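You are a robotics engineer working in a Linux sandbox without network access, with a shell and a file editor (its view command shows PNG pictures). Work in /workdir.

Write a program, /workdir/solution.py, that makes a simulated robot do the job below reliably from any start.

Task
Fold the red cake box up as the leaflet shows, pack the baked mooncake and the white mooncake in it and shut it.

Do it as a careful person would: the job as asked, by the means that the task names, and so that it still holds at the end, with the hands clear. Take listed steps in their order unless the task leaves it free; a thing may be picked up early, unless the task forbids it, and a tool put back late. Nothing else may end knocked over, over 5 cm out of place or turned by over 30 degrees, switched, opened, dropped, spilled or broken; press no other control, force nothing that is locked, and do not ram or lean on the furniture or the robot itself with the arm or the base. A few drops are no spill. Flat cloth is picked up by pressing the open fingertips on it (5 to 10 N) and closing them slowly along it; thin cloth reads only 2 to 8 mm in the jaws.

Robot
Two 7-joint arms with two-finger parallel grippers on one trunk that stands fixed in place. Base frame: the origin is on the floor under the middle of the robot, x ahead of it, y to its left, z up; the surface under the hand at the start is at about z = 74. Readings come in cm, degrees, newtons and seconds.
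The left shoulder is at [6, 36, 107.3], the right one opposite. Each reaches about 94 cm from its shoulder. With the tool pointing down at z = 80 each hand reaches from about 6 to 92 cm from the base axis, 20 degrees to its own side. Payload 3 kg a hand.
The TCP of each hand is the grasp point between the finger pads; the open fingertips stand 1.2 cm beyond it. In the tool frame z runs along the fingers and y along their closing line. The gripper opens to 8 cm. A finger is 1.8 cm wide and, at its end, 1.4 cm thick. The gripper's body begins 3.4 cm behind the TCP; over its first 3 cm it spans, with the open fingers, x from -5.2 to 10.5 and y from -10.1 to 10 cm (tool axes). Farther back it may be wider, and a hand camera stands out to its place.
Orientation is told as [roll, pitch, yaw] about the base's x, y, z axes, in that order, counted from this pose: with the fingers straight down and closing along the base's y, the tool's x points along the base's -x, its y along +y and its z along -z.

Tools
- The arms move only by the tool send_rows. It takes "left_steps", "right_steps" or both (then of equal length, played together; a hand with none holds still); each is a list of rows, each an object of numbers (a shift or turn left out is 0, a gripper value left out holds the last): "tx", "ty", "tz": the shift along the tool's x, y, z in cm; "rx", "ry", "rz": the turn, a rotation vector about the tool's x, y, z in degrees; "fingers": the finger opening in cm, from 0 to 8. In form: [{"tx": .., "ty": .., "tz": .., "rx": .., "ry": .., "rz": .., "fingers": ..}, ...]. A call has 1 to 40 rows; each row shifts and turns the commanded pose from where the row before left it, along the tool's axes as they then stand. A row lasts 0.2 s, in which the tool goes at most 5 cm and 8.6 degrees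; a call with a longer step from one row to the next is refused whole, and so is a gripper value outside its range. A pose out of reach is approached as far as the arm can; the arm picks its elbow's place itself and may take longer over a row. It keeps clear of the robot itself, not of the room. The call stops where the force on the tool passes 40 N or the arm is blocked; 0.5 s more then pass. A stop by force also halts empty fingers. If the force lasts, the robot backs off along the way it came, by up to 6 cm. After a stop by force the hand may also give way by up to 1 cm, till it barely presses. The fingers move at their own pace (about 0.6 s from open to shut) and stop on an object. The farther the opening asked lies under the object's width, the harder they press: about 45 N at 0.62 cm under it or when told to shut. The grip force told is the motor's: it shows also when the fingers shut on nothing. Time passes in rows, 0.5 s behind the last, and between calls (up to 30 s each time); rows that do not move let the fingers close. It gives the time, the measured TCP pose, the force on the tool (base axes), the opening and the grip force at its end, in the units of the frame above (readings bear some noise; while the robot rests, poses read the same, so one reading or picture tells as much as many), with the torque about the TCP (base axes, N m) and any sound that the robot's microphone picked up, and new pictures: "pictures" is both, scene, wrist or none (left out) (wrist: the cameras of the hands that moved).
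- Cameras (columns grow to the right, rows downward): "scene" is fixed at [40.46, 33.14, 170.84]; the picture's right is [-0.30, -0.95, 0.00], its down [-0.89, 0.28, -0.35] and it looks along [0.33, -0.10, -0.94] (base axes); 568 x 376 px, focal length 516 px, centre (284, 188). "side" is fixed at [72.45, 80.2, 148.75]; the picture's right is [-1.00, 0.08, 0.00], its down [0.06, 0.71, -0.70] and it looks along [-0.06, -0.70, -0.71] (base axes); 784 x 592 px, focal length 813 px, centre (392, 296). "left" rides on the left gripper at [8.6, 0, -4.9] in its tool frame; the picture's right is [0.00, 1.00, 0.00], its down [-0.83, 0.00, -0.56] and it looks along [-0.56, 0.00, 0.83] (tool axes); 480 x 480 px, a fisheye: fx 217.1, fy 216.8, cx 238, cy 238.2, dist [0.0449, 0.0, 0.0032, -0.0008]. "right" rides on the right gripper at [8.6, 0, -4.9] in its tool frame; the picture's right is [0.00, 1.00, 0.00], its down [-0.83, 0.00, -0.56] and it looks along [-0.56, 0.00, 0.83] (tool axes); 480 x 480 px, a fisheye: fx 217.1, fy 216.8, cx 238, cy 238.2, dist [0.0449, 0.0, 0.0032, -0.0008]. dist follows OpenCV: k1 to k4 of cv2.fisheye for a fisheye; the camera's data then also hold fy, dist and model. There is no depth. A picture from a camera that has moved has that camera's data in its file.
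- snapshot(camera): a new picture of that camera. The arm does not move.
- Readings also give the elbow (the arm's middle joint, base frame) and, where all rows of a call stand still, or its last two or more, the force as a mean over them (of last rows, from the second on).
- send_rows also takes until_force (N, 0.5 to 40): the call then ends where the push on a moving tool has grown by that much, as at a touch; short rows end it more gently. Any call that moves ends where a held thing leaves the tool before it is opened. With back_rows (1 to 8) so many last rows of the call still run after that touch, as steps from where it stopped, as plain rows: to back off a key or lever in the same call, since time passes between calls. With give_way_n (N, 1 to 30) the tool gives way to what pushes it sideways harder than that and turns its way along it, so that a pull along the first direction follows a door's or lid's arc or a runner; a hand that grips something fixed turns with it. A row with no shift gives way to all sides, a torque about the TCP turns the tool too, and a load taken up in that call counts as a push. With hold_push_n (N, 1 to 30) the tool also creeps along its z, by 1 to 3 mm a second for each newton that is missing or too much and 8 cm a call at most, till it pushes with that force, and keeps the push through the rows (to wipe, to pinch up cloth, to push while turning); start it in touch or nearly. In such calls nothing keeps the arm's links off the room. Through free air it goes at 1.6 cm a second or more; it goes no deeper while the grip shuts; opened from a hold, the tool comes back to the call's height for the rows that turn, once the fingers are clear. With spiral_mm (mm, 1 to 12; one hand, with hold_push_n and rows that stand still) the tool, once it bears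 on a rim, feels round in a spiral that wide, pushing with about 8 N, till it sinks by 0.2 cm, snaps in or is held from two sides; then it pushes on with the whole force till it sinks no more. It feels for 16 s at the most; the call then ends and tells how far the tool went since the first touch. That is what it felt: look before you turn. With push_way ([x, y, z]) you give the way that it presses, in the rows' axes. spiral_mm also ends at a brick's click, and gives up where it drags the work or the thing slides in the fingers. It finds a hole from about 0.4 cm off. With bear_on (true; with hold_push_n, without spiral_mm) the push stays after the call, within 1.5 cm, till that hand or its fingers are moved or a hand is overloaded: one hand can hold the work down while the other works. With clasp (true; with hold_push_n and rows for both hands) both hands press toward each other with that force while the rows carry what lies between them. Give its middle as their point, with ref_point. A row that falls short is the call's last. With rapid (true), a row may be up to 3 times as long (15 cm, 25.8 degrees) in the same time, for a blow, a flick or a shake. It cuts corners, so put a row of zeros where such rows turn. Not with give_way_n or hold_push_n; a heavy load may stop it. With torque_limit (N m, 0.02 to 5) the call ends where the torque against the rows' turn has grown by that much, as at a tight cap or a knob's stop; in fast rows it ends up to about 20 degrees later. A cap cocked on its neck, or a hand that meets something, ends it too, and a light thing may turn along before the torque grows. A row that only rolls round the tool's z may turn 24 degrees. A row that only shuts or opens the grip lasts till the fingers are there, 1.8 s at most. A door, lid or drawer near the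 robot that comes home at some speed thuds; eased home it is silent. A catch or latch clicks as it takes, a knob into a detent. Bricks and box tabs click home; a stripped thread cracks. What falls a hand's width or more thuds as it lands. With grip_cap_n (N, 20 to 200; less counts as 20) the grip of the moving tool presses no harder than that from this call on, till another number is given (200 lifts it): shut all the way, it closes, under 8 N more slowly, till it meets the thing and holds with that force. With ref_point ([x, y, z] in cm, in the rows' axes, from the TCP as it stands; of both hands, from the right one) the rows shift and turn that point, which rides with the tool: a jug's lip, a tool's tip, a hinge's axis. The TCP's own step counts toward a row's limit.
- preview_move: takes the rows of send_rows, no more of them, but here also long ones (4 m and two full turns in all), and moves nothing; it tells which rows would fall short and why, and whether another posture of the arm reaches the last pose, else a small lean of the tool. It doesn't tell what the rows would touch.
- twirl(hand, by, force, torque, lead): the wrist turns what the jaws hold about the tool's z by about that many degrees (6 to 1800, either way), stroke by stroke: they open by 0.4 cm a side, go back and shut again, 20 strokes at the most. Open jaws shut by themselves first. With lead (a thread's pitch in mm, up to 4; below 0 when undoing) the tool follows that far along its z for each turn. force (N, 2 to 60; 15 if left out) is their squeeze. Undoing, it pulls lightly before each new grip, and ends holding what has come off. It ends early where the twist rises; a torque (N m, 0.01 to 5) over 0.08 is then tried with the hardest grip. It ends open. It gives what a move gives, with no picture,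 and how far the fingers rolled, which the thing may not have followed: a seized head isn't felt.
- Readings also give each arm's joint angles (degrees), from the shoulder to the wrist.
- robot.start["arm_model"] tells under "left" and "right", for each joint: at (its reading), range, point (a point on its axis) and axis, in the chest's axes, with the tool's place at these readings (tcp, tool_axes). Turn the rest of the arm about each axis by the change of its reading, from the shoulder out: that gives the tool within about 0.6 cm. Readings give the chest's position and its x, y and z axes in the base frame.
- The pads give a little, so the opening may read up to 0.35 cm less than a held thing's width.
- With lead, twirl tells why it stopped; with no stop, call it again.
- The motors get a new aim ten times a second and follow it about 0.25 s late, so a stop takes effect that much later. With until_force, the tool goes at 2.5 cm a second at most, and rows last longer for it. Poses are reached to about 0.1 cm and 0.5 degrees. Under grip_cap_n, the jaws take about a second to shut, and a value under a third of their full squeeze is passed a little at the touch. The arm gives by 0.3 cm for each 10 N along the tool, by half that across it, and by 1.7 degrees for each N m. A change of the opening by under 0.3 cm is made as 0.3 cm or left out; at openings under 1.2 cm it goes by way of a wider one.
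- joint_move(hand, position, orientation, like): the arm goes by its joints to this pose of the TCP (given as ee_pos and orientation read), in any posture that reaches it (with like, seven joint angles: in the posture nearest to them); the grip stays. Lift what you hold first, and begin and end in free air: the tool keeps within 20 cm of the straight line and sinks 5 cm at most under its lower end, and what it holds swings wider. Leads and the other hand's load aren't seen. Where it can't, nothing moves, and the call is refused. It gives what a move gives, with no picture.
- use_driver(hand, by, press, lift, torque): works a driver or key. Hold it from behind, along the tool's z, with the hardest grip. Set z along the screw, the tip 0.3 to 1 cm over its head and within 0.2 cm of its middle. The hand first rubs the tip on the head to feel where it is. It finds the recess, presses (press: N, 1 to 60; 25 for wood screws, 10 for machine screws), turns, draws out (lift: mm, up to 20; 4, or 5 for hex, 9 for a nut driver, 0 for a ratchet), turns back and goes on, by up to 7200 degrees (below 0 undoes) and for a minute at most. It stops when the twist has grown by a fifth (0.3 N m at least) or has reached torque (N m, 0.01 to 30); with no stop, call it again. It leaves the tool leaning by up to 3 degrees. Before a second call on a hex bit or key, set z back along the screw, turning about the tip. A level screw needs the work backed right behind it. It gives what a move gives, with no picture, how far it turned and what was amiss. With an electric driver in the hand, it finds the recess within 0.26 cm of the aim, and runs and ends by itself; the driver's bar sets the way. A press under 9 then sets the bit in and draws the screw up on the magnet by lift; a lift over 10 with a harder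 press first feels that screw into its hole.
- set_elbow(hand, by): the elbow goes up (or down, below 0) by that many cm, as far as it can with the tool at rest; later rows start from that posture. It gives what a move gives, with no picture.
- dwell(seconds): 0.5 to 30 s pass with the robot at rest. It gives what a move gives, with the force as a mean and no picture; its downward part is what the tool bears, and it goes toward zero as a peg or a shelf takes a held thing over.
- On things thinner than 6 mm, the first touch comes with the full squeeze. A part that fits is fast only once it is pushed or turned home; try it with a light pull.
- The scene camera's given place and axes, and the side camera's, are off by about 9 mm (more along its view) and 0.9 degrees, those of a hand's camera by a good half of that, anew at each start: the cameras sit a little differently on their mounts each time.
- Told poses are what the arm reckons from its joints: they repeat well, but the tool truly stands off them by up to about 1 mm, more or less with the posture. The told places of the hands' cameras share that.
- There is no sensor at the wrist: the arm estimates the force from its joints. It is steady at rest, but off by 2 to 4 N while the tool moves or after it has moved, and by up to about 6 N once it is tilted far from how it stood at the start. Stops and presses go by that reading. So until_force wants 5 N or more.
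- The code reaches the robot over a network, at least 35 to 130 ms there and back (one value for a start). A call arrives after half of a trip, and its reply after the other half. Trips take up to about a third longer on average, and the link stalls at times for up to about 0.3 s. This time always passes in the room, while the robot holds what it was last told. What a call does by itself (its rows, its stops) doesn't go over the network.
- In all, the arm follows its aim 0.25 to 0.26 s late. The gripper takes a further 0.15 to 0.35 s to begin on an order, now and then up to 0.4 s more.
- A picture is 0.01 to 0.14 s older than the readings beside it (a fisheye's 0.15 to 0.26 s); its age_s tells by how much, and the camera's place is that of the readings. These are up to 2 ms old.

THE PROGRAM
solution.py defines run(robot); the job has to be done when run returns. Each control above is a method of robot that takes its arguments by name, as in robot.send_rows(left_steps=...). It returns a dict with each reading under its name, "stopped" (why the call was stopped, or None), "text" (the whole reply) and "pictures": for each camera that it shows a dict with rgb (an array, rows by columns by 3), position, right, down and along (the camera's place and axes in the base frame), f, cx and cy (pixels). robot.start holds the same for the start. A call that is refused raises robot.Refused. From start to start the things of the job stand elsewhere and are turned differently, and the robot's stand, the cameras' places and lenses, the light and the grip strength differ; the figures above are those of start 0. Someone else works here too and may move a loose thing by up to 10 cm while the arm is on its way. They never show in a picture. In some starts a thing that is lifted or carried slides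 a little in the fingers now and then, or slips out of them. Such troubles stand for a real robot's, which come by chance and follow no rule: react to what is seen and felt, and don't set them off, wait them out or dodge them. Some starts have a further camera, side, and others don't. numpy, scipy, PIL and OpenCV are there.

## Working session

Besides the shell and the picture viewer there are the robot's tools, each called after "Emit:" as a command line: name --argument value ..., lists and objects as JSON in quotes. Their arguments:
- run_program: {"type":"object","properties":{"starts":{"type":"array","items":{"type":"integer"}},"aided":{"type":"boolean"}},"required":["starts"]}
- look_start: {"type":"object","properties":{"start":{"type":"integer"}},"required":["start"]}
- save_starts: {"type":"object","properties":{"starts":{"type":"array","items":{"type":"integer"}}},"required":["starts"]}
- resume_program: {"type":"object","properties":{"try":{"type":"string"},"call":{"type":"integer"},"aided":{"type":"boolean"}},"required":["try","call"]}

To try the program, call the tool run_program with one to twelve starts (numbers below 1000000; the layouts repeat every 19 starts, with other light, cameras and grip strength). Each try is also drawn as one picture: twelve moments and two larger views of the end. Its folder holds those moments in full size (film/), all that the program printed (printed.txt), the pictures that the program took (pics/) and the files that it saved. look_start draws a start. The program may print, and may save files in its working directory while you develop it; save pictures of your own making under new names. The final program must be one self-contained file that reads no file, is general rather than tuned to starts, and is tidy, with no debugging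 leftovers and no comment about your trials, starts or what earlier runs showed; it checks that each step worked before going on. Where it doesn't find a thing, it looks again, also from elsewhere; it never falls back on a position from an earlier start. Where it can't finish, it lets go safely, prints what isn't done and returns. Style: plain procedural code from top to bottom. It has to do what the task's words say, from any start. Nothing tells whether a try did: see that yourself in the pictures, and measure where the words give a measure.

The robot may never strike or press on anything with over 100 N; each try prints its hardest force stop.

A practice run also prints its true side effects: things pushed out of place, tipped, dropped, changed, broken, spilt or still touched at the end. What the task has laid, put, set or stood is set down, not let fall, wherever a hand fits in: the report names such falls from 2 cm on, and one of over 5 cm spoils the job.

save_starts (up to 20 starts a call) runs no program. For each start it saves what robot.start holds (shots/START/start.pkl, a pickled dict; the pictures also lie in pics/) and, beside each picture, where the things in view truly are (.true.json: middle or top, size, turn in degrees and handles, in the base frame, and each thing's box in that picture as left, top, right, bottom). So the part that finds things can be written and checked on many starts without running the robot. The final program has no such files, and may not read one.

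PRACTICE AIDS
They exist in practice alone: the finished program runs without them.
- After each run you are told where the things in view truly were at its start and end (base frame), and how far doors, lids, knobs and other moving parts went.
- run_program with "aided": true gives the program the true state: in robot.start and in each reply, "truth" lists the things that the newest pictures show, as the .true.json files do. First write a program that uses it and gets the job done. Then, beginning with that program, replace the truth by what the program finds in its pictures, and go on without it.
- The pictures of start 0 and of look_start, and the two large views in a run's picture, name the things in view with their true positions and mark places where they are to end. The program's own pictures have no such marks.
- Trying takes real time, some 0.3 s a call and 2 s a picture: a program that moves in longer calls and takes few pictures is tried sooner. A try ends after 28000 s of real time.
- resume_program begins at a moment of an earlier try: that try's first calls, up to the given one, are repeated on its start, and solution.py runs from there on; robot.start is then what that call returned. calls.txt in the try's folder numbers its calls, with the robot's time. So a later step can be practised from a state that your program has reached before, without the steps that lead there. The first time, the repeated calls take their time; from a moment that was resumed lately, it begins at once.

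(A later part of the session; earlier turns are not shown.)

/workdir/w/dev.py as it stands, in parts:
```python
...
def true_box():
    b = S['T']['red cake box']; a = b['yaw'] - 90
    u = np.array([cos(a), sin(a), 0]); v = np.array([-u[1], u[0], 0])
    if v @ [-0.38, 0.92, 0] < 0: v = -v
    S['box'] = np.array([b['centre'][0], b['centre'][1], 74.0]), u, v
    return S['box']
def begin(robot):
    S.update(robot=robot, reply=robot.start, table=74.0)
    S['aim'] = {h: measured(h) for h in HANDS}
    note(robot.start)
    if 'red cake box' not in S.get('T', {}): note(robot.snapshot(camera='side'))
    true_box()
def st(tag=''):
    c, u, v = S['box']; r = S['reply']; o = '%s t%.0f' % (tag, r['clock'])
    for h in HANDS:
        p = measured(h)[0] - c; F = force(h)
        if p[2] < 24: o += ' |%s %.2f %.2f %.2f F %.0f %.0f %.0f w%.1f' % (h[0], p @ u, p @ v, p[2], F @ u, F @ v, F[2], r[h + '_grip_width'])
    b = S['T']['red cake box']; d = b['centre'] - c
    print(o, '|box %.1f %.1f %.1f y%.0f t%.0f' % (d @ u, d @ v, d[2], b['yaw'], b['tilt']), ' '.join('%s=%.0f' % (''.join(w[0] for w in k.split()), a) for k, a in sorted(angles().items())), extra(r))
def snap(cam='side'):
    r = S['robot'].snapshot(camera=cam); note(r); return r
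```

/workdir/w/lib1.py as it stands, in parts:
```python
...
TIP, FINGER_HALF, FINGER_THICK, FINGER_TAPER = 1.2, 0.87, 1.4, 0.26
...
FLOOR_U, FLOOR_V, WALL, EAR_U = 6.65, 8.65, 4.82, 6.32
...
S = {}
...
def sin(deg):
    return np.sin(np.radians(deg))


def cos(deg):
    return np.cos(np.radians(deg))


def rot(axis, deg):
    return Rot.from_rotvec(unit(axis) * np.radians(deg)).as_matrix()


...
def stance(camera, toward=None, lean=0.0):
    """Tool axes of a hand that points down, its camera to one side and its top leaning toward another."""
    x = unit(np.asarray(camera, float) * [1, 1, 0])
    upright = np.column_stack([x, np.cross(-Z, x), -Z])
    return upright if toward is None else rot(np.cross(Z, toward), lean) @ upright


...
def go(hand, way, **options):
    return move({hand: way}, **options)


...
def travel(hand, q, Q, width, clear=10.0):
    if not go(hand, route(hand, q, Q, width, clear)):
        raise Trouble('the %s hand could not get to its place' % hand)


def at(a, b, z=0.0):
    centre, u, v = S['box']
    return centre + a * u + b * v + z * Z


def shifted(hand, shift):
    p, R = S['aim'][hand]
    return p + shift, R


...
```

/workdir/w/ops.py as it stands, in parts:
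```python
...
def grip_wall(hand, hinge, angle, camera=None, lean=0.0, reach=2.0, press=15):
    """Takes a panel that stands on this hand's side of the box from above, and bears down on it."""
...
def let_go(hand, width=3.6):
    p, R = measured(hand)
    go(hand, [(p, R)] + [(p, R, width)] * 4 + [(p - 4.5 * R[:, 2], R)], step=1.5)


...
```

```bash
cd /workdir; ls; ls w runs
```

```text
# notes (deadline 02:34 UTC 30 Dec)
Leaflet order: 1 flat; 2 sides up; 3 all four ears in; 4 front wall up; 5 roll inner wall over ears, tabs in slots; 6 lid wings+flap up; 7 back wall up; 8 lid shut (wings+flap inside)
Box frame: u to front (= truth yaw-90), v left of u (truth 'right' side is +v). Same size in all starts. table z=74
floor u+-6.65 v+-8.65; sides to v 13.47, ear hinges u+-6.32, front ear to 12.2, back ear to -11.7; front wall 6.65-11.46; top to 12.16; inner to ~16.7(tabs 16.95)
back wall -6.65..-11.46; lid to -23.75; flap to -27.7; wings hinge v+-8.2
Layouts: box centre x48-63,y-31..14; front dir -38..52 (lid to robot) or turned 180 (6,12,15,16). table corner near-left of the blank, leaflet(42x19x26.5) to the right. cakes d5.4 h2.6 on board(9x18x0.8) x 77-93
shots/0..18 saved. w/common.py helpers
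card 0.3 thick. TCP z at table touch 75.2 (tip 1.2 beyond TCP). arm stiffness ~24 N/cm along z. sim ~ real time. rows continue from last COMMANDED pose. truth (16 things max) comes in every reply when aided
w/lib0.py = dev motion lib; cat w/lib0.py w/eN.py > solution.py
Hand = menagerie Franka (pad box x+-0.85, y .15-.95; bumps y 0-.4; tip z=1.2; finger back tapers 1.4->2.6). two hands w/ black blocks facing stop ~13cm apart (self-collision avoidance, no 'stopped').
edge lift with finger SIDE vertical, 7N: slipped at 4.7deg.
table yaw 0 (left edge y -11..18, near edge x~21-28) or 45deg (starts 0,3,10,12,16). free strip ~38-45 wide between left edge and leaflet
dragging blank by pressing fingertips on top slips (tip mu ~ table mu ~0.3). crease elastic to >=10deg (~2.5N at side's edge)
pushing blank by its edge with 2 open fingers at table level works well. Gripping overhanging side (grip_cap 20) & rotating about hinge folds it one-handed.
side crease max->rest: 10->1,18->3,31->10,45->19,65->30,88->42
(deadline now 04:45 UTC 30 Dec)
110->53, 135->69 (hard stop ~135), pressed 18N:142->77, 28N:145->82, 32N:147->84 (ears bend back -11). no time creep, repeating doesn't add.
two-handed side overfold works (w/e5.py): hold floor 15N at far side lean 15, pusher lean 20, hands' long axis along u
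pics
runs
shots
solution.py
start0
w
runs:
002_start0
003_start0
004_start0
005_start14
006_start14
007_start14
008_start13
009_start13
010_start11
010_start4
011_start11
012_start13
013_start13
014_start13
015_start13
016_start13

w:
all.png
blank.png
common.py
dev.py
e1.py
e2.py
e3.py
e4.py
e5.py
e6.py
e7.py
f1.py
f2.py
leaf.png
lib0.py
lib1.py
ops.py
v.png
```

```bash
cd /workdir; cat w/lib1.py; echo ------; cat w/ops.py; echo ------; cat w/dev.py; echo ------; cat w/f1.py; echo -----; cat w/f2.py
```

```text
import numpy as np
import cv2
from scipy.spatial.transform import Rotation as Rot

Z = np.array([0.0, 0.0, 1.0])
DOWN = np.diag([-1.0, 1.0, -1.0])
HANDS = ('left', 'right')
SIGN = {'left': 1, 'right': -1}
OTHER = {'left': 'right', 'right': 'left'}
TIP, FINGER_HALF, FINGER_THICK, FINGER_TAPER = 1.2, 0.87, 1.4, 0.26
STIFFNESS = 33.0
CARD = 0.3
FLOOR_U, FLOOR_V, WALL, EAR_U = 6.65, 8.65, 4.82, 6.32
LID_U, FLAP_U, WING_V, WING_U, SKIRT = -11.46, -23.75, 8.2, -19.0, 3.95
S = {}


class Trouble(Exception):
    pass


def unit(v):
    v = np.asarray(v, float)
    return v / np.linalg.norm(v)


def sin(deg):
    return np.sin(np.radians(deg))


def cos(deg):
    return np.cos(np.radians(deg))


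def rot(axis, deg):
    return Rot.from_rotvec(unit(axis) * np.radians(deg)).as_matrix()


def measured(hand):
    r = S['reply']
    turn = Rot.from_euler('xyz', r[hand + '_orientation'], degrees=True).as_matrix()
    return np.array(r[hand + '_ee_pos'], float), turn @ DOWN


def force(hand):
    return np.array(S['reply'][hand + '_wrist_force'], float)


def stance(camera, toward=None, lean=0.0):
    """Tool axes of a hand that points down, its camera to one side and its top leaning toward another."""
    x = unit(np.asarray(camera, float) * [1, 1, 0])
    upright = np.column_stack([x, np.cross(-Z, x), -Z])
    return upright if toward is None else rot(np.cross(Z, toward), lean) @ upright


def tip_corners(R, width):
    return np.array([[x * FINGER_HALF, y * (width / 2 + t), TIP]
                     for x in (-1, 1) for y in (-1, 1) for t in (0, FINGER_THICK)]) @ R.T


def rows_for(hand, way, step, turn):
    p, R = S['aim'][hand]
    rows = []
    for point in way:
        q, Q = np.asarray(point[0], float), point[1]
        spin = Rot.from_matrix(R.T @ Q).as_rotvec()
        n = max(1, int(np.ceil(max(np.linalg.norm(q - p) / step, np.degrees(np.linalg.norm(spin)) / turn) - 1e-6)))
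        shift = (q - p) / n
        for _ in range(n):
            row = dict(zip(('tx', 'ty', 'tz', 'rx', 'ry', 'rz'), map(float, (*R.T @ shift, *np.degrees(spin / n)))))
            if len(point) > 2:
                row['fingers'] = float(point[2])
            p, R = p + shift, R @ Rot.from_rotvec(spin / n).as_matrix()
            rows.append((row, p, R))
    return rows


def move(ways, step=4.5, turn=8.3, **options):
    """Runs each hand through its poses (position, axes[, opening]). Gives True if no stop ended it early."""
    rows = {h: rows_for(h, way, step, turn) for h, way in ways.items()}
    count = max(map(len, rows.values()))
    for r in rows.values():
        r += [({'tx': 0.0}, *r[-1][1:])] * (count - len(r))
    for i in range(0, count, 40):
        steps = {h + '_steps': [x[0] for x in r[i:i + 40]] for h, r in rows.items()}
        S['reply'] = reply = S['robot'].send_rows(**steps, **options)
        note(reply)
        whole = not reply['stopped']
        for h, r in rows.items():
            S['aim'][h] = p, R = r[i:i + 40][-1][1:]
            q, Q = measured(h)
            load = np.linalg.norm(force(h))
            astray = np.linalg.norm(q - p) > 0.4 + load / 16 or Rot.from_matrix(R.T @ Q).magnitude() > np.radians(2 + load / 6)
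            if reply['stopped'] or astray:
                print('  !', h, reply['stopped'], q - p, np.degrees(Rot.from_matrix(R.T @ Q).as_rotvec()), extra(reply))
                S['aim'][h] = q, Q
                whole = False
        if not whole:
            return False
    return True


def go(hand, way, **options):
    return move({hand: way}, **options)


def wrist_angle(hand, p, R):
    """The camera's bearing, counted within the wrist's range, and the tool's lean as a rotation vector."""
    k = np.cross(-Z, R[:, 2])
    size = np.linalg.norm(k)
    lean = k / size * np.arctan2(size, -R[2, 2]) if size > 1e-9 else np.zeros(3)
    x = Rot.from_rotvec(-lean).apply(R[:, 0])
    reach = p[:2] - [6, 36 * SIGN[hand]]
    middle = np.degrees(np.arctan2(reach[1], reach[0])) + 180 - 45 * SIGN[hand]
    return (np.degrees(np.arctan2(x[1], x[0])) - middle + 180) % 360 - 180 + middle, lean


def route(hand, q, Q, width, clear=10.0):
    """Up to a height over the table, across with the wrist turning the way that it can, and down to the pose."""
    p, R = S['aim'][hand]
    low = S['table'] + clear
    a, b = np.array([p[0], p[1], max(p[2], low)]), np.array([q[0], q[1], max(q[2], low)])
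    (first, lean0), (last, lean1) = wrist_angle(hand, a, R), wrist_angle(hand, b, Q)
    n = int(abs(last - first) / 41) + 1
    way = [(a, R)] if a[2] > p[2] else []
    for t in np.arange(1, n + 1) / n:
        bearing = first + (last - first) * t
        lean = Rot.from_rotvec(lean0 + (lean1 - lean0) * t).as_matrix()
        way.append((a + (b - a) * t, lean @ stance([cos(bearing), sin(bearing), 0]), width))
    return way + ([(q, Q, width)] if b[2] > q[2] else [])


def travel(hand, q, Q, width, clear=10.0):
    if not go(hand, route(hand, q, Q, width, clear)):
        raise Trouble('the %s hand could not get to its place' % hand)


def at(a, b, z=0.0):
    centre, u, v = S['box']
    return centre + a * u + b * v + z * Z


def shifted(hand, shift):
    p, R = S['aim'][hand]
    return p + shift, R


def over(point, R, width):
    """The TCP's place at which the lowest edge of the fingertips is at the point."""
    corners = tip_corners(R, width)
    low = corners[corners[:, 2] < corners[:, 2].min() + 0.02]
    return point - low.mean(0)


def hold(hand, point, R, width, newtons, clear=10.0):
    p = over(point + CARD * Z, R, width)
    travel(hand, p + 0.8 * Z, R, width, clear)
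    go(hand, [(p - newtons / STIFFNESS * Z, R)], step=0.4)


def pusher(hinge, out, length, angle, lean, grab=1.6, camera=1):
    """The pose at which the sides of both fingers bear on the outside of a panel that stands at that angle."""
    R = stance(camera * out, out, lean)
    radial, normal = out * cos(angle) + Z * sin(angle), out * sin(angle) - Z * cos(angle)
    edge = hinge + length * radial + CARD / 2 * normal + grab * (R[:, 2] if angle < 90 - lean else -radial)
    return edge - TIP * R[:, 2] + FINGER_HALF * camera * R[:, 0], R
------


def ear_peg(end, side, angle, R):
    """Where the shut fingers stand to hold an ear at that angle."""
    c, u, v = S['box']
    along, normal = end * u * cos(angle) - side * v * sin(angle), end * u * sin(angle) + side * v * cos(angle)
    height = np.interp(angle, [20, 100], [1.7, 3.0])
    radius = np.interp(angle, [10, 60, 90, 150], [5.5, 4.2, 3.8, 3.3])
    gap = CARD / 2 + FINGER_HALF * abs(normal @ v) + np.interp(angle, [20, 90], [1.4, 1.9]) * abs(normal @ u)
    tip = at(end * EAR_U, side * (FLOOR_V + 0.15 * height), height) + radius * along + gap * normal
    return tip - TIP * R[:, 2], R


def reachable_camera(hand, p, choices):
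    """Of these ways for the camera to face, the one nearest to the middle of the wrist's range."""
    reach = p[:2] - [6, 36 * SIGN[hand]]
    middle = np.degrees(np.arctan2(reach[1], reach[0])) + 180 - 45 * SIGN[hand]
    return max(choices, key=lambda d: d @ [cos(middle), sin(middle), 0])


def grip_wall(hand, hinge, angle, camera=None, lean=0.0, reach=2.0, press=15):
    """Takes a panel that stands on this hand's side of the box from above, and bears down on it."""
    c, u, v = S['box']
    out = SIGN[hand] * v
    camera = reachable_camera(hand, hinge, (u, -u)) if camera is None else camera
    R = rot(np.cross(Z, out), 90 - angle) @ stance(camera, camera, lean)
    radial = out * cos(angle) + Z * sin(angle)
    p = hinge + reach * radial - TIP * R[:, 2]
    travel(hand, p + 4 * radial, R, 3.6, 8.5)
    go(hand, [(p, R)], step=1.5)
    go(hand, [(p, R, 0.0)] * 5, grip_cap_n=40)
    go(hand, [(p - press / STIFFNESS * radial, R)], step=0.3)


def let_go(hand, width=3.6):
    p, R = measured(hand)
    go(hand, [(p, R)] + [(p, R, width)] * 4 + [(p - 4.5 * R[:, 2], R)], step=1.5)


def fold_ears():
    for worker in HANDS:
        c, u, v = true_box(); side = SIGN[worker]; holder = OTHER[worker]
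        grip_wall(holder, at(0, -side * FLOOR_V, 0.15), 77); st('hold')
        R = stance(side * v, side * v, 15)
        for end in (1, -1):
            travel(worker, ear_peg(end, side, -28, R)[0], R, 0, 8.5)
            go(worker, [ear_peg(end, side, a, R) for a in np.linspace(-28, 30, 7)[1:]]); st('30')
            go(worker, [ear_peg(end, side, a, R) for a in np.linspace(30, 90, 7)[1:]]); st('90')
            go(worker, [ear_peg(end, side, a, R) for a in np.linspace(90, 160, 8)[1:]]); st('160')
            go(worker, [ear_peg(end, side, a, R) for a in np.linspace(160, 70, 8)[1:]])
            go(worker, [shifted(worker, 4 * Z)]); st('rest')
        let_go(holder); st('free')
------

np.set_printoptions(precision=2, suppress=True, linewidth=200)
def note(r):
    t = r.get('truth')
    if t:
        for x in (t['things'] if isinstance(t, dict) and 'things' in t else t): S.setdefault('T', {})[x['name']] = x
def extra(r):
    return ' / '.join(l for l in r['text'].split('\n') if not l.startswith(('left_', 'right_', 'chest', 'clock', 'stops so', 'left joints', 'right joints')))
def angles():
    return {n[13:]: t['now'] for n, t in S['T'].items() if 'now' in t and abs(t['now']) > 0.5}
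def true_box():
    b = S['T']['red cake box']; a = b['yaw'] - 90
    u = np.array([cos(a), sin(a), 0]); v = np.array([-u[1], u[0], 0])
    if v @ [-0.38, 0.92, 0] < 0: v = -v
    S['box'] = np.array([b['centre'][0], b['centre'][1], 74.0]), u, v
    return S['box']
def begin(robot):
    S.update(robot=robot, reply=robot.start, table=74.0)
    S['aim'] = {h: measured(h) for h in HANDS}
    note(robot.start)
    if 'red cake box' not in S.get('T', {}): note(robot.snapshot(camera='side'))
    true_box()
def st(tag=''):
    c, u, v = S['box']; r = S['reply']; o = '%s t%.0f' % (tag, r['clock'])
    for h in HANDS:
        p = measured(h)[0] - c; F = force(h)
        if p[2] < 24: o += ' |%s %.2f %.2f %.2f F %.0f %.0f %.0f w%.1f' % (h[0], p @ u, p @ v, p[2], F @ u, F @ v, F[2], r[h + '_grip_width'])
    b = S['T']['red cake box']; d = b['centre'] - c
    print(o, '|box %.1f %.1f %.1f y%.0f t%.0f' % (d @ u, d @ v, d[2], b['yaw'], b['tilt']), ' '.join('%s=%.0f' % (''.join(w[0] for w in k.split()), a) for k, a in sorted(angles().items())), extra(r))
def snap(cam='side'):
    r = S['robot'].snapshot(camera=cam); note(r); return r
------

def run(robot):
    begin(robot); c, u, v = S['box']
    edge = np.array([50, -11.0, 74]); n = np.array([0, 1.0, 0])
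    move({h: [(np.array([*S['aim'][h][0][:2], 108]), S['aim'][h][1])] for h in HANDS})
    travel('left', np.array([45, 20, 104.]), stance(v), 3)
    travel('right', at(0, -3, 34), stance(-v), 8)
    hold('right', at(-2, 0), stance(-v, v, 25), 8, 8); st('hold')
    p, R = S['aim']['right']
    turn = rot(Z, -4)
    need = 3.0 - (p - c + (turn @ v) * 13.47 + c - edge) @ n
    go('right', [(p + need * n, turn @ R)], step=0.8); st('drag %.1f' % need)
    go('right', [shifted('right', 2 * Z)])
    c, u, v = true_box()
    hold('right', at(-14.7, -10.3), stance(-v, -v, 15), 8, 20); st('holdB')
    H = at(-3.5, -FLOOR_V, 0.15)
    arc = lambda a: pusher(H, v, 22.12, a, 35, 1.8)
    p, R = arc(-2)
    travel('left', p + 2.5 * v, R, 3)
    go('left', [arc(-2)], step=0.6); st('under')
    for a0, a1 in [(-2, 20), (20, 45), (45, 64)]:
        go('left', [arc(a) for a in np.linspace(a0, a1, 9)[1:]]); st('R %d' % a1)
    snap()
    go('left', [arc(a) for a in np.linspace(64, 0, 20)[1:]]); st('back')
    go('right', [shifted('right', 3.5 * Z - v)], step=0.4); st('released')
    c, u, v = true_box()
    hold('right', at(0, -5.5), stance(-v, -v, 8), 8, 15); st('hold floor')
    H = at(0, FLOOR_V, 0.15)
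    arc = lambda a: pusher(H, v, WALL, a, np.interp(a, [20, 80], [35, 20]))
    p, R = S['aim']['left']
    go('left', [(p + v, R, 6), (arc(0)[0] + v, R, 6)], step=1)
    for a0, a1 in [(0, 45), (45, 90), (90, 135), (135, 165)]:
        go('left', [arc(a) for a in np.linspace(a0, a1, 9)[1:]]); st('A %d' % a1)
    H = at(0, -FLOOR_V, 0.15)
    arc = lambda a: pusher(H, -v, WALL, a, np.interp(a, [20, 80], [18, 20]), np.interp(a, [20, 45], [0.9, 1.6]))
    p, R = arc(22)
    travel('right', p - 1.5 * v, R, 6, 7); st('at B')
    for a0, a1 in [(20, 45), (45, 90), (90, 135), (135, 165)]:
        go('right', [arc(a) for a in np.linspace(a0, a1, 9)[1:]]); st('B %d' % a1)
    snap()
    move({h: [pusher(at(0, SIGN[h] * FLOOR_V, 0.15), SIGN[h] * v, WALL, a, 20) for a in np.linspace(160, 65, 14)] for h in HANDS}); st('open')
    move({h: [shifted(h, 10 * Z)] for h in HANDS}); st('up')
    snap()
-----

def run(robot):
    begin(robot)
    fold_ears()
    move({h: [shifted(h, 6 * Z)] for h in HANDS}); st('up')
    snap()
```

```bash
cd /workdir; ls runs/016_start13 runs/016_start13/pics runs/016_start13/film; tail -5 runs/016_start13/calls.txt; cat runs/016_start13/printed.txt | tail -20
```

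```text
runs/016_start13:
calls.txt
film
film.png
pics
printed.txt
solution.py

runs/016_start13/film:
00_65s.png
01_72s.png
02_77s.png
03_83s.png
04_90s.png
05_97s.png
06_97s.png
07_104s.png
08_110s.png
09_116s.png
10_124s.png
11_130s.png

runs/016_start13/pics:
045_side.json
045_side.png
090_side.json
090_side.png
65 126.1 s send_rows
66 126.8 s send_rows
67 129.4 s send_rows
68 130.3 s send_rows
69 130.4 s snapshot
30 t77 |l 11.47 8.11 3.05 F 1 1 -1 w0.0 |r 0.15 -9.31 3.22 F -1 -1 10 w0.3 |box 0.0 0.0 0.2 y95 t0 lbe=-9 lfe=-9 llw=20 ls=77 rbe=-13 rfe=28 rs=88 
90 t79 |l 8.37 5.49 4.09 F 1 -0 -2 w0.0 |r 0.15 -9.31 3.22 F -1 -1 10 w0.3 |box -0.0 -0.1 0.2 y96 t0 lbe=-9 lfe=-9 llw=20 ls=77 rbe=-13 rfe=82 rs=91 
160 t81 |l 3.81 6.74 4.14 F -1 -0 0 w0.0 |r 0.09 -9.24 3.19 F -4 1 9 w0.3 |box -0.1 0.0 0.2 y95 t0 fw=1 lbe=-9 lfe=-9 llw=20 ls=76 rbe=-13 rfe=158 rs=78 
rest t84 |l 9.64 6.21 7.61 F -0 1 -0 w0.0 |r 0.13 -9.26 3.18 F -2 -0 8 w0.3 |box 0.0 0.0 0.2 y95 t0 fw=1 lbe=-9 lfe=-9 llw=20 ls=76 rbe=-13 rfe=86 rs=77 
30 t88 |l -11.40 8.13 2.99 F -1 1 -1 w0.0 |r 0.16 -9.26 3.15 F -2 -0 10 w0.3 |box 0.0 0.0 0.2 y95 t0 fw=1 lbe=-9 lfe=-9 llw=20 ls=77 rbe=27 rfe=86 rs=85 
90 t90 |l -8.31 5.50 4.04 F -1 -0 -1 w0.0 |r 0.17 -9.25 3.15 F -0 -1 11 w0.3 |box 0.1 -0.0 0.1 y95 t0 fw=1 lbe=-9 lfe=-9 llw=20 ls=76 rbe=81 rfe=86 rs=92 
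160 t92 |l -3.65 6.70 4.18 F -1 0 -0 w0.0 |r 0.17 -9.25 3.15 F 0 -1 11 w0.3 |box 0.1 -0.0 0.1 y95 t0 fw=1 lbe=-9 lfe=-9 llw=20 ls=76 rbe=157 rfe=86 rs=77 
rest t94 |l -9.66 6.14 7.69 F -1 -0 -2 w0.0 |r 0.17 -9.26 3.14 F -0 -2 10 w0.3 |box 0.0 0.0 0.1 y95 t0 fw=1 lbe=-9 lfe=-9 llw=20 ls=77 rbe=80 rfe=86 rs=76 
free t97 |l -9.61 6.12 7.67 F -0 -0 -2 w0.0 |r 0.19 -10.24 7.42 F 0 -0 -1 w3.6 |box 0.1 -0.0 0.2 y95 t0 fw=1 lbe=-9 lfe=-9 llw=20 ls=77 rbe=80 rfe=86 rs=76 
hold t105 |l 0.19 9.13 3.29 F -1 1 6 w0.3 |r 0.06 -10.23 7.54 F -0 1 0 w3.6 |box 0.2 -0.3 0.2 y95 t0 fw=1 lbe=-9 lfe=-9 llw=20 ls=77 rbe=80 rfe=86 rs=77 
30 t110 |l 0.20 9.13 3.28 F 1 -1 5 w0.3 |r 11.53 -8.09 3.03 F -0 -1 -1 w0.0 |box 0.2 -0.3 0.2 y95 t0 lbe=-9 lfe=30 llw=20 ls=86 rbe=80 rfe=86 rs=77 
90 t112 |l 0.16 9.14 3.28 F -1 1 7 w0.3 |r 8.40 -5.55 4.03 F 1 1 -0 w0.0 |box -0.0 -0.3 0.2 y95 t0 lbe=-9 lfe=85 llw=20 ls=90 rbe=80 rfe=86 rs=77 
160 t114 |l 0.13 9.09 3.26 F -1 0 8 w0.3 |r 3.76 -6.65 4.17 F -1 0 0 w0.0 |box -0.0 -0.3 0.1 y95 t0 lbe=-9 lfe=153 llw=20 ls=73 rbe=80 rfe=86 rs=77 
rest t116 |l 0.17 9.10 3.26 F -0 -1 4 w0.3 |r 9.72 -6.16 7.62 F 0 -1 -0 w0.0 |box 0.1 -0.3 0.2 y95 t0 lbe=-9 lfe=78 llw=20 ls=72 rbe=80 rfe=86 rs=77 
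30 t120 |l 0.17 9.15 3.26 F -1 -1 5 w0.3 |r -11.43 -8.06 2.96 F -1 -0 -0 w0.0 |box 0.1 -0.3 0.2 y95 t0 lbe=29 lfe=78 llw=20 ls=86 rbe=80 rfe=86 rs=77 
90 t122 |l 0.18 9.14 3.25 F -1 -1 6 w0.3 |r -8.40 -5.43 4.04 F -1 -0 -0 w0.0 |box 0.2 -0.3 0.2 y95 t0 lbe=81 lfe=78 llw=20 ls=88 rbe=80 rfe=86 rs=77 
160 t124 |l 0.18 9.14 3.25 F -1 0 6 w0.3 |r -3.73 -6.65 4.17 F -2 1 -1 w0.0 |box 0.2 -0.3 0.1 y95 t0 lbe=151 lfe=78 llw=20 ls=74 rbe=80 rfe=86 rs=77 
rest t127 |l 0.13 9.14 3.24 F -1 1 6 w0.3 |r -9.63 -6.09 7.64 F 1 -0 -0 w0.0 |box 0.1 -0.3 0.2 y95 t0 lbe=77 lfe=78 llw=20 ls=72 rbe=80 rfe=86 rs=77 
free t129 |l 0.19 10.06 7.63 F 0 -1 -0 w3.6 |r -9.61 -6.11 7.63 F 1 -0 -0 w0.0 |box 0.1 -0.3 0.2 y95 t0 lbe=77 lfe=78 llw=20 ls=72 rbe=80 rfe=86 rs=77 
up t130 |l 0.20 10.13 13.60 F -0 -1 -2 w3.6 |r -9.70 -6.15 13.72 F -0 1 0 w0.0 |box 0.1 -0.3 0.2 y95 t0 lbe=77 lfe=78 llw=20 ls=72 rbe=80 rfe=86 rs=77 
```

View /workdir/w/leaf.png

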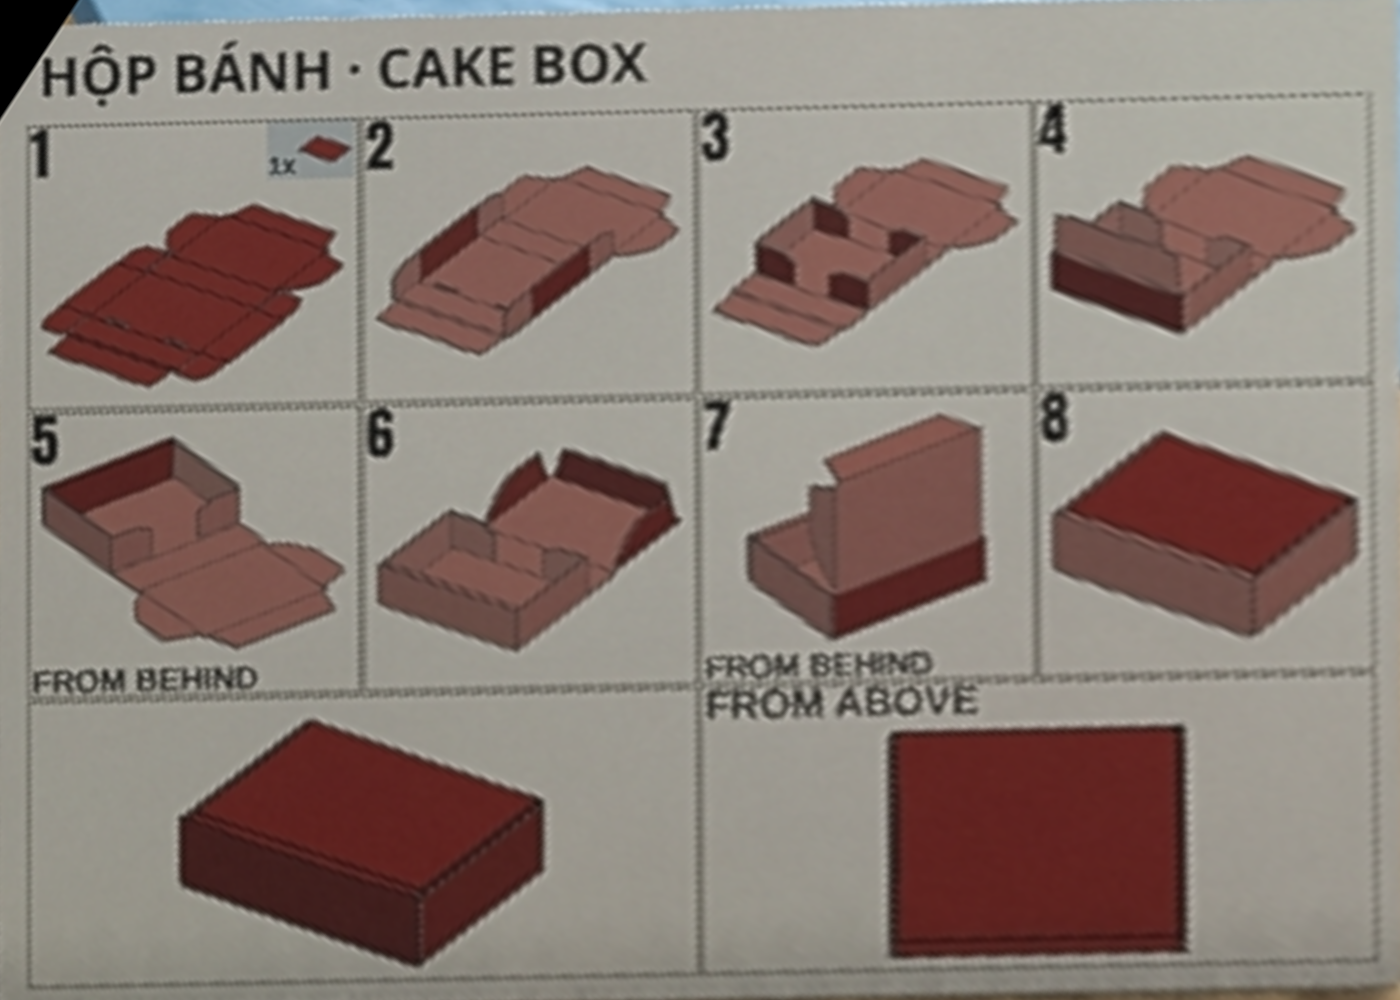

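View /workdir/runs/016_start13/pics/090_side.png

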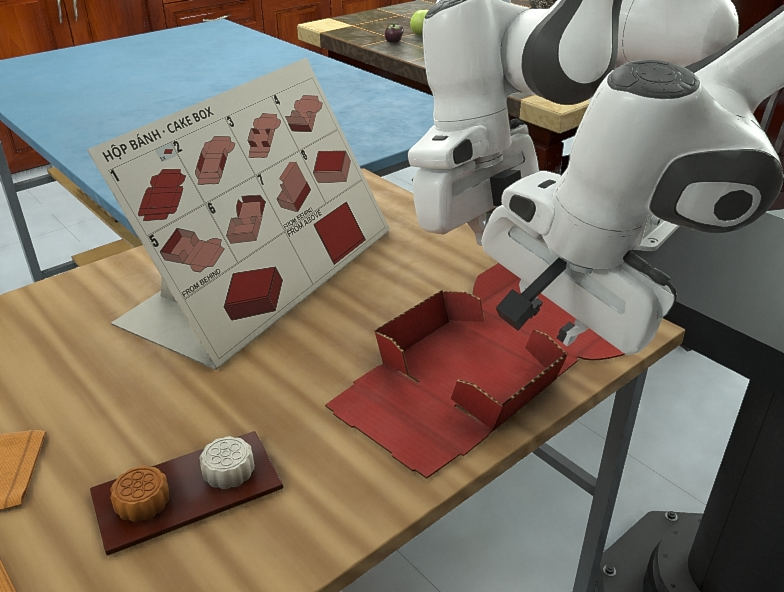

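View /workdir/w/all.png

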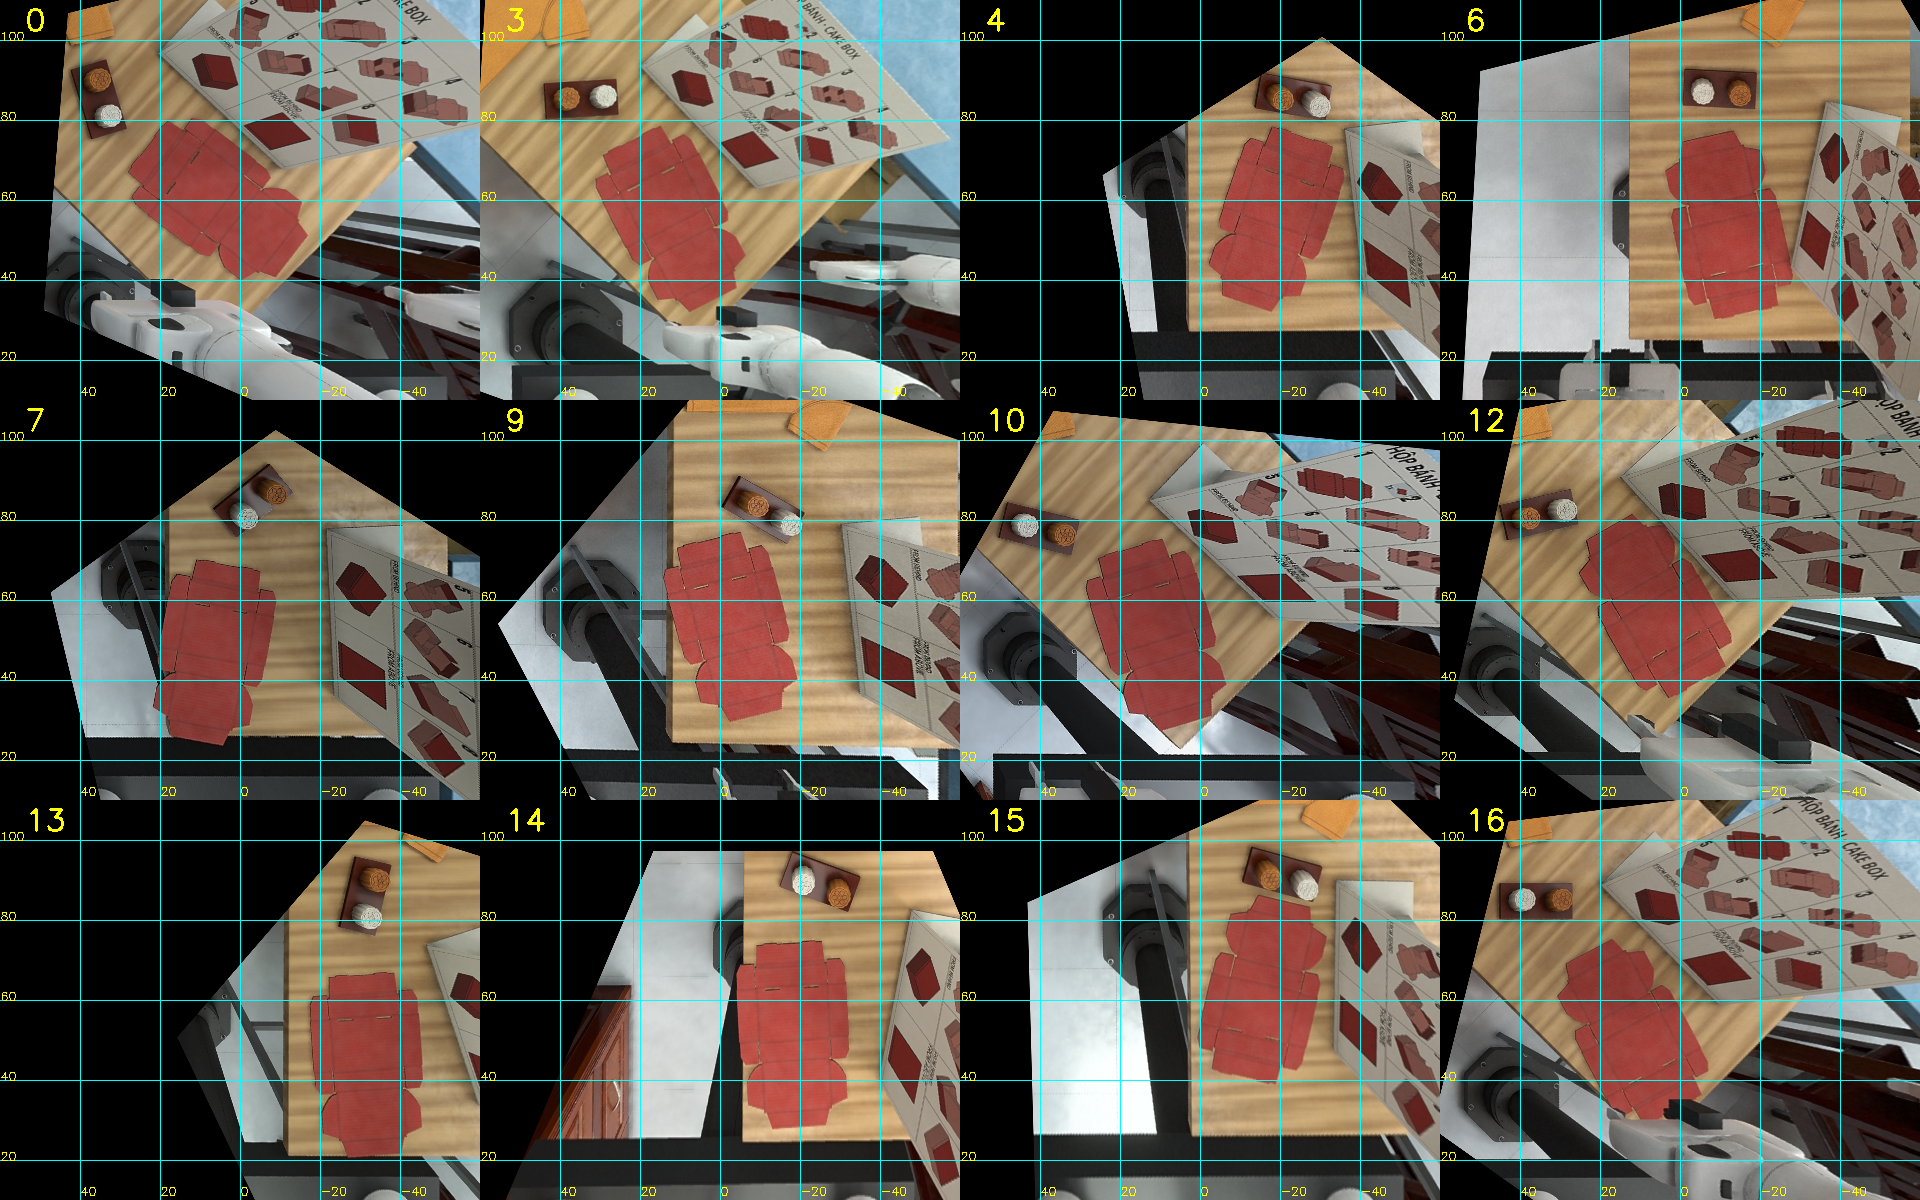

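```bash
cd /workdir
cat >> w/ops.py <<'E'


def slide_box(hand, centre, turn):
    """Slides the box that the hand grips to a new middle while turning it by that many degrees."""
    c, u, v = S['box']
    p, R = S['aim'][hand]
    n = int(max(abs(turn) / 6, np.linalg.norm(centre - c) / 2)) + 1
    way = [(c + (centre - c) * t + rot(Z, turn * t) @ (p - c), rot(Z, turn * t) @ R) for t in np.arange(1, n + 1) / n]
    done = go(hand, way)
    S['box'] = centre, rot(Z, turn) @ u, rot(Z, turn) @ v
    return done


def roller(a, z, tilt, width, across, camera):
    """The pose at which the inner edge of the rear fingertip is at (a, z), the jaws closing along the box."""
    c, u, v = S['box']
    R = stance(camera, u, tilt)
    return at(a, across, z) + width / 2 * (u * cos(tilt) - Z * sin(tilt)) - TIP * R[:, 2], R, width
E
python - <<'E'
import re
s=open('/workdir/w/ops.py').read()
s=s.replace("def grip_wall(hand, hinge, angle, camera=None, lean=0.0, reach=2.0, press=15):","def grip_wall(hand, hinge, angle, camera=None, lean=0.0, reach=2.0, press=15):")
open('/workdir/w/ops.py','w').write(s)
s=open('/workdir/w/dev.py').read()
s=s.replace("    if v @ [-0.38, 0.92, 0] < 0: v = -v\n","    v = v * S.get('flip', 1)\n")
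open('/workdir/w/dev.py','w').write(s)
E
cat > w/f3.py <<'E'

def run(robot):
    begin(robot); c, u, v = S['box']; print(c, u)
    go('left', [shifted('left', np.array([0, 16., 4]))])
    grip_wall('right', at(-3.8, -FLOOR_V, 0.15), 88, -u, 20, press=0); st('grip')
    turn = 90 - np.degrees(np.arctan2(u[1], u[0]))
    slide_box('right', np.array([50, -19.0, 74]), turn); st('slid')
    go('right', [shifted('right', -0.4 * Z)], step=0.3); st('pressed')
    snap()
    c, u, v = true_box()
    P = lambda *a: roller(*a, 3.0, v)
    p, R, w = P(19.5, -2.7, 40, 3)
    travel('left', p, R, w)
    go('left', [P(17.0, -2.7, 40, 3)], step=0.8); st('under')
    for k in [(16.5, 0, 40, 3), (15.2, 2.6, 40, 3), (13.3, 4.7, 40, 3), (10.1, 6.3, 40, 3), (7.3, 6.3, 40, 3), (4.5, 6.0, 40, 3)]:
        go('left', [P(*k)], step=0.7); st(str(k))
    snap()
    for k in [(3.6, 5.2, 38, 4.05), (3.4, 4.5, 32, 4.0)]:
        go('left', [P(*k)], step=0.3); st(str(k))
    snap()
    let_go('right'); go('right', [shifted('right', 6 * Z - 8 * u)]); st('free')
    for k in [(3.5, 3.7, 24, 3.6), (4.0, 2.8, 15, 2.9), (4.8, 2.2, 7, 2.0), (5.5, 2.0, 0, 1.3)]:
        go('left', [P(*k)], step=0.3, turn=3); st(str(k))
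    snap()
    go('left', [P(5.65, 2.0, 0, 1.3)[:2] + (0,)] * 6, grip_cap_n=40); st('pinch')
    let_go('left'); st('let go')
    go('left', [shifted('left', 6 * Z + 6 * u)])
    snap()
E
cat w/lib1.py w/ops.py w/dev.py w/f3.py > solution.py
```

```text
(no output)
```

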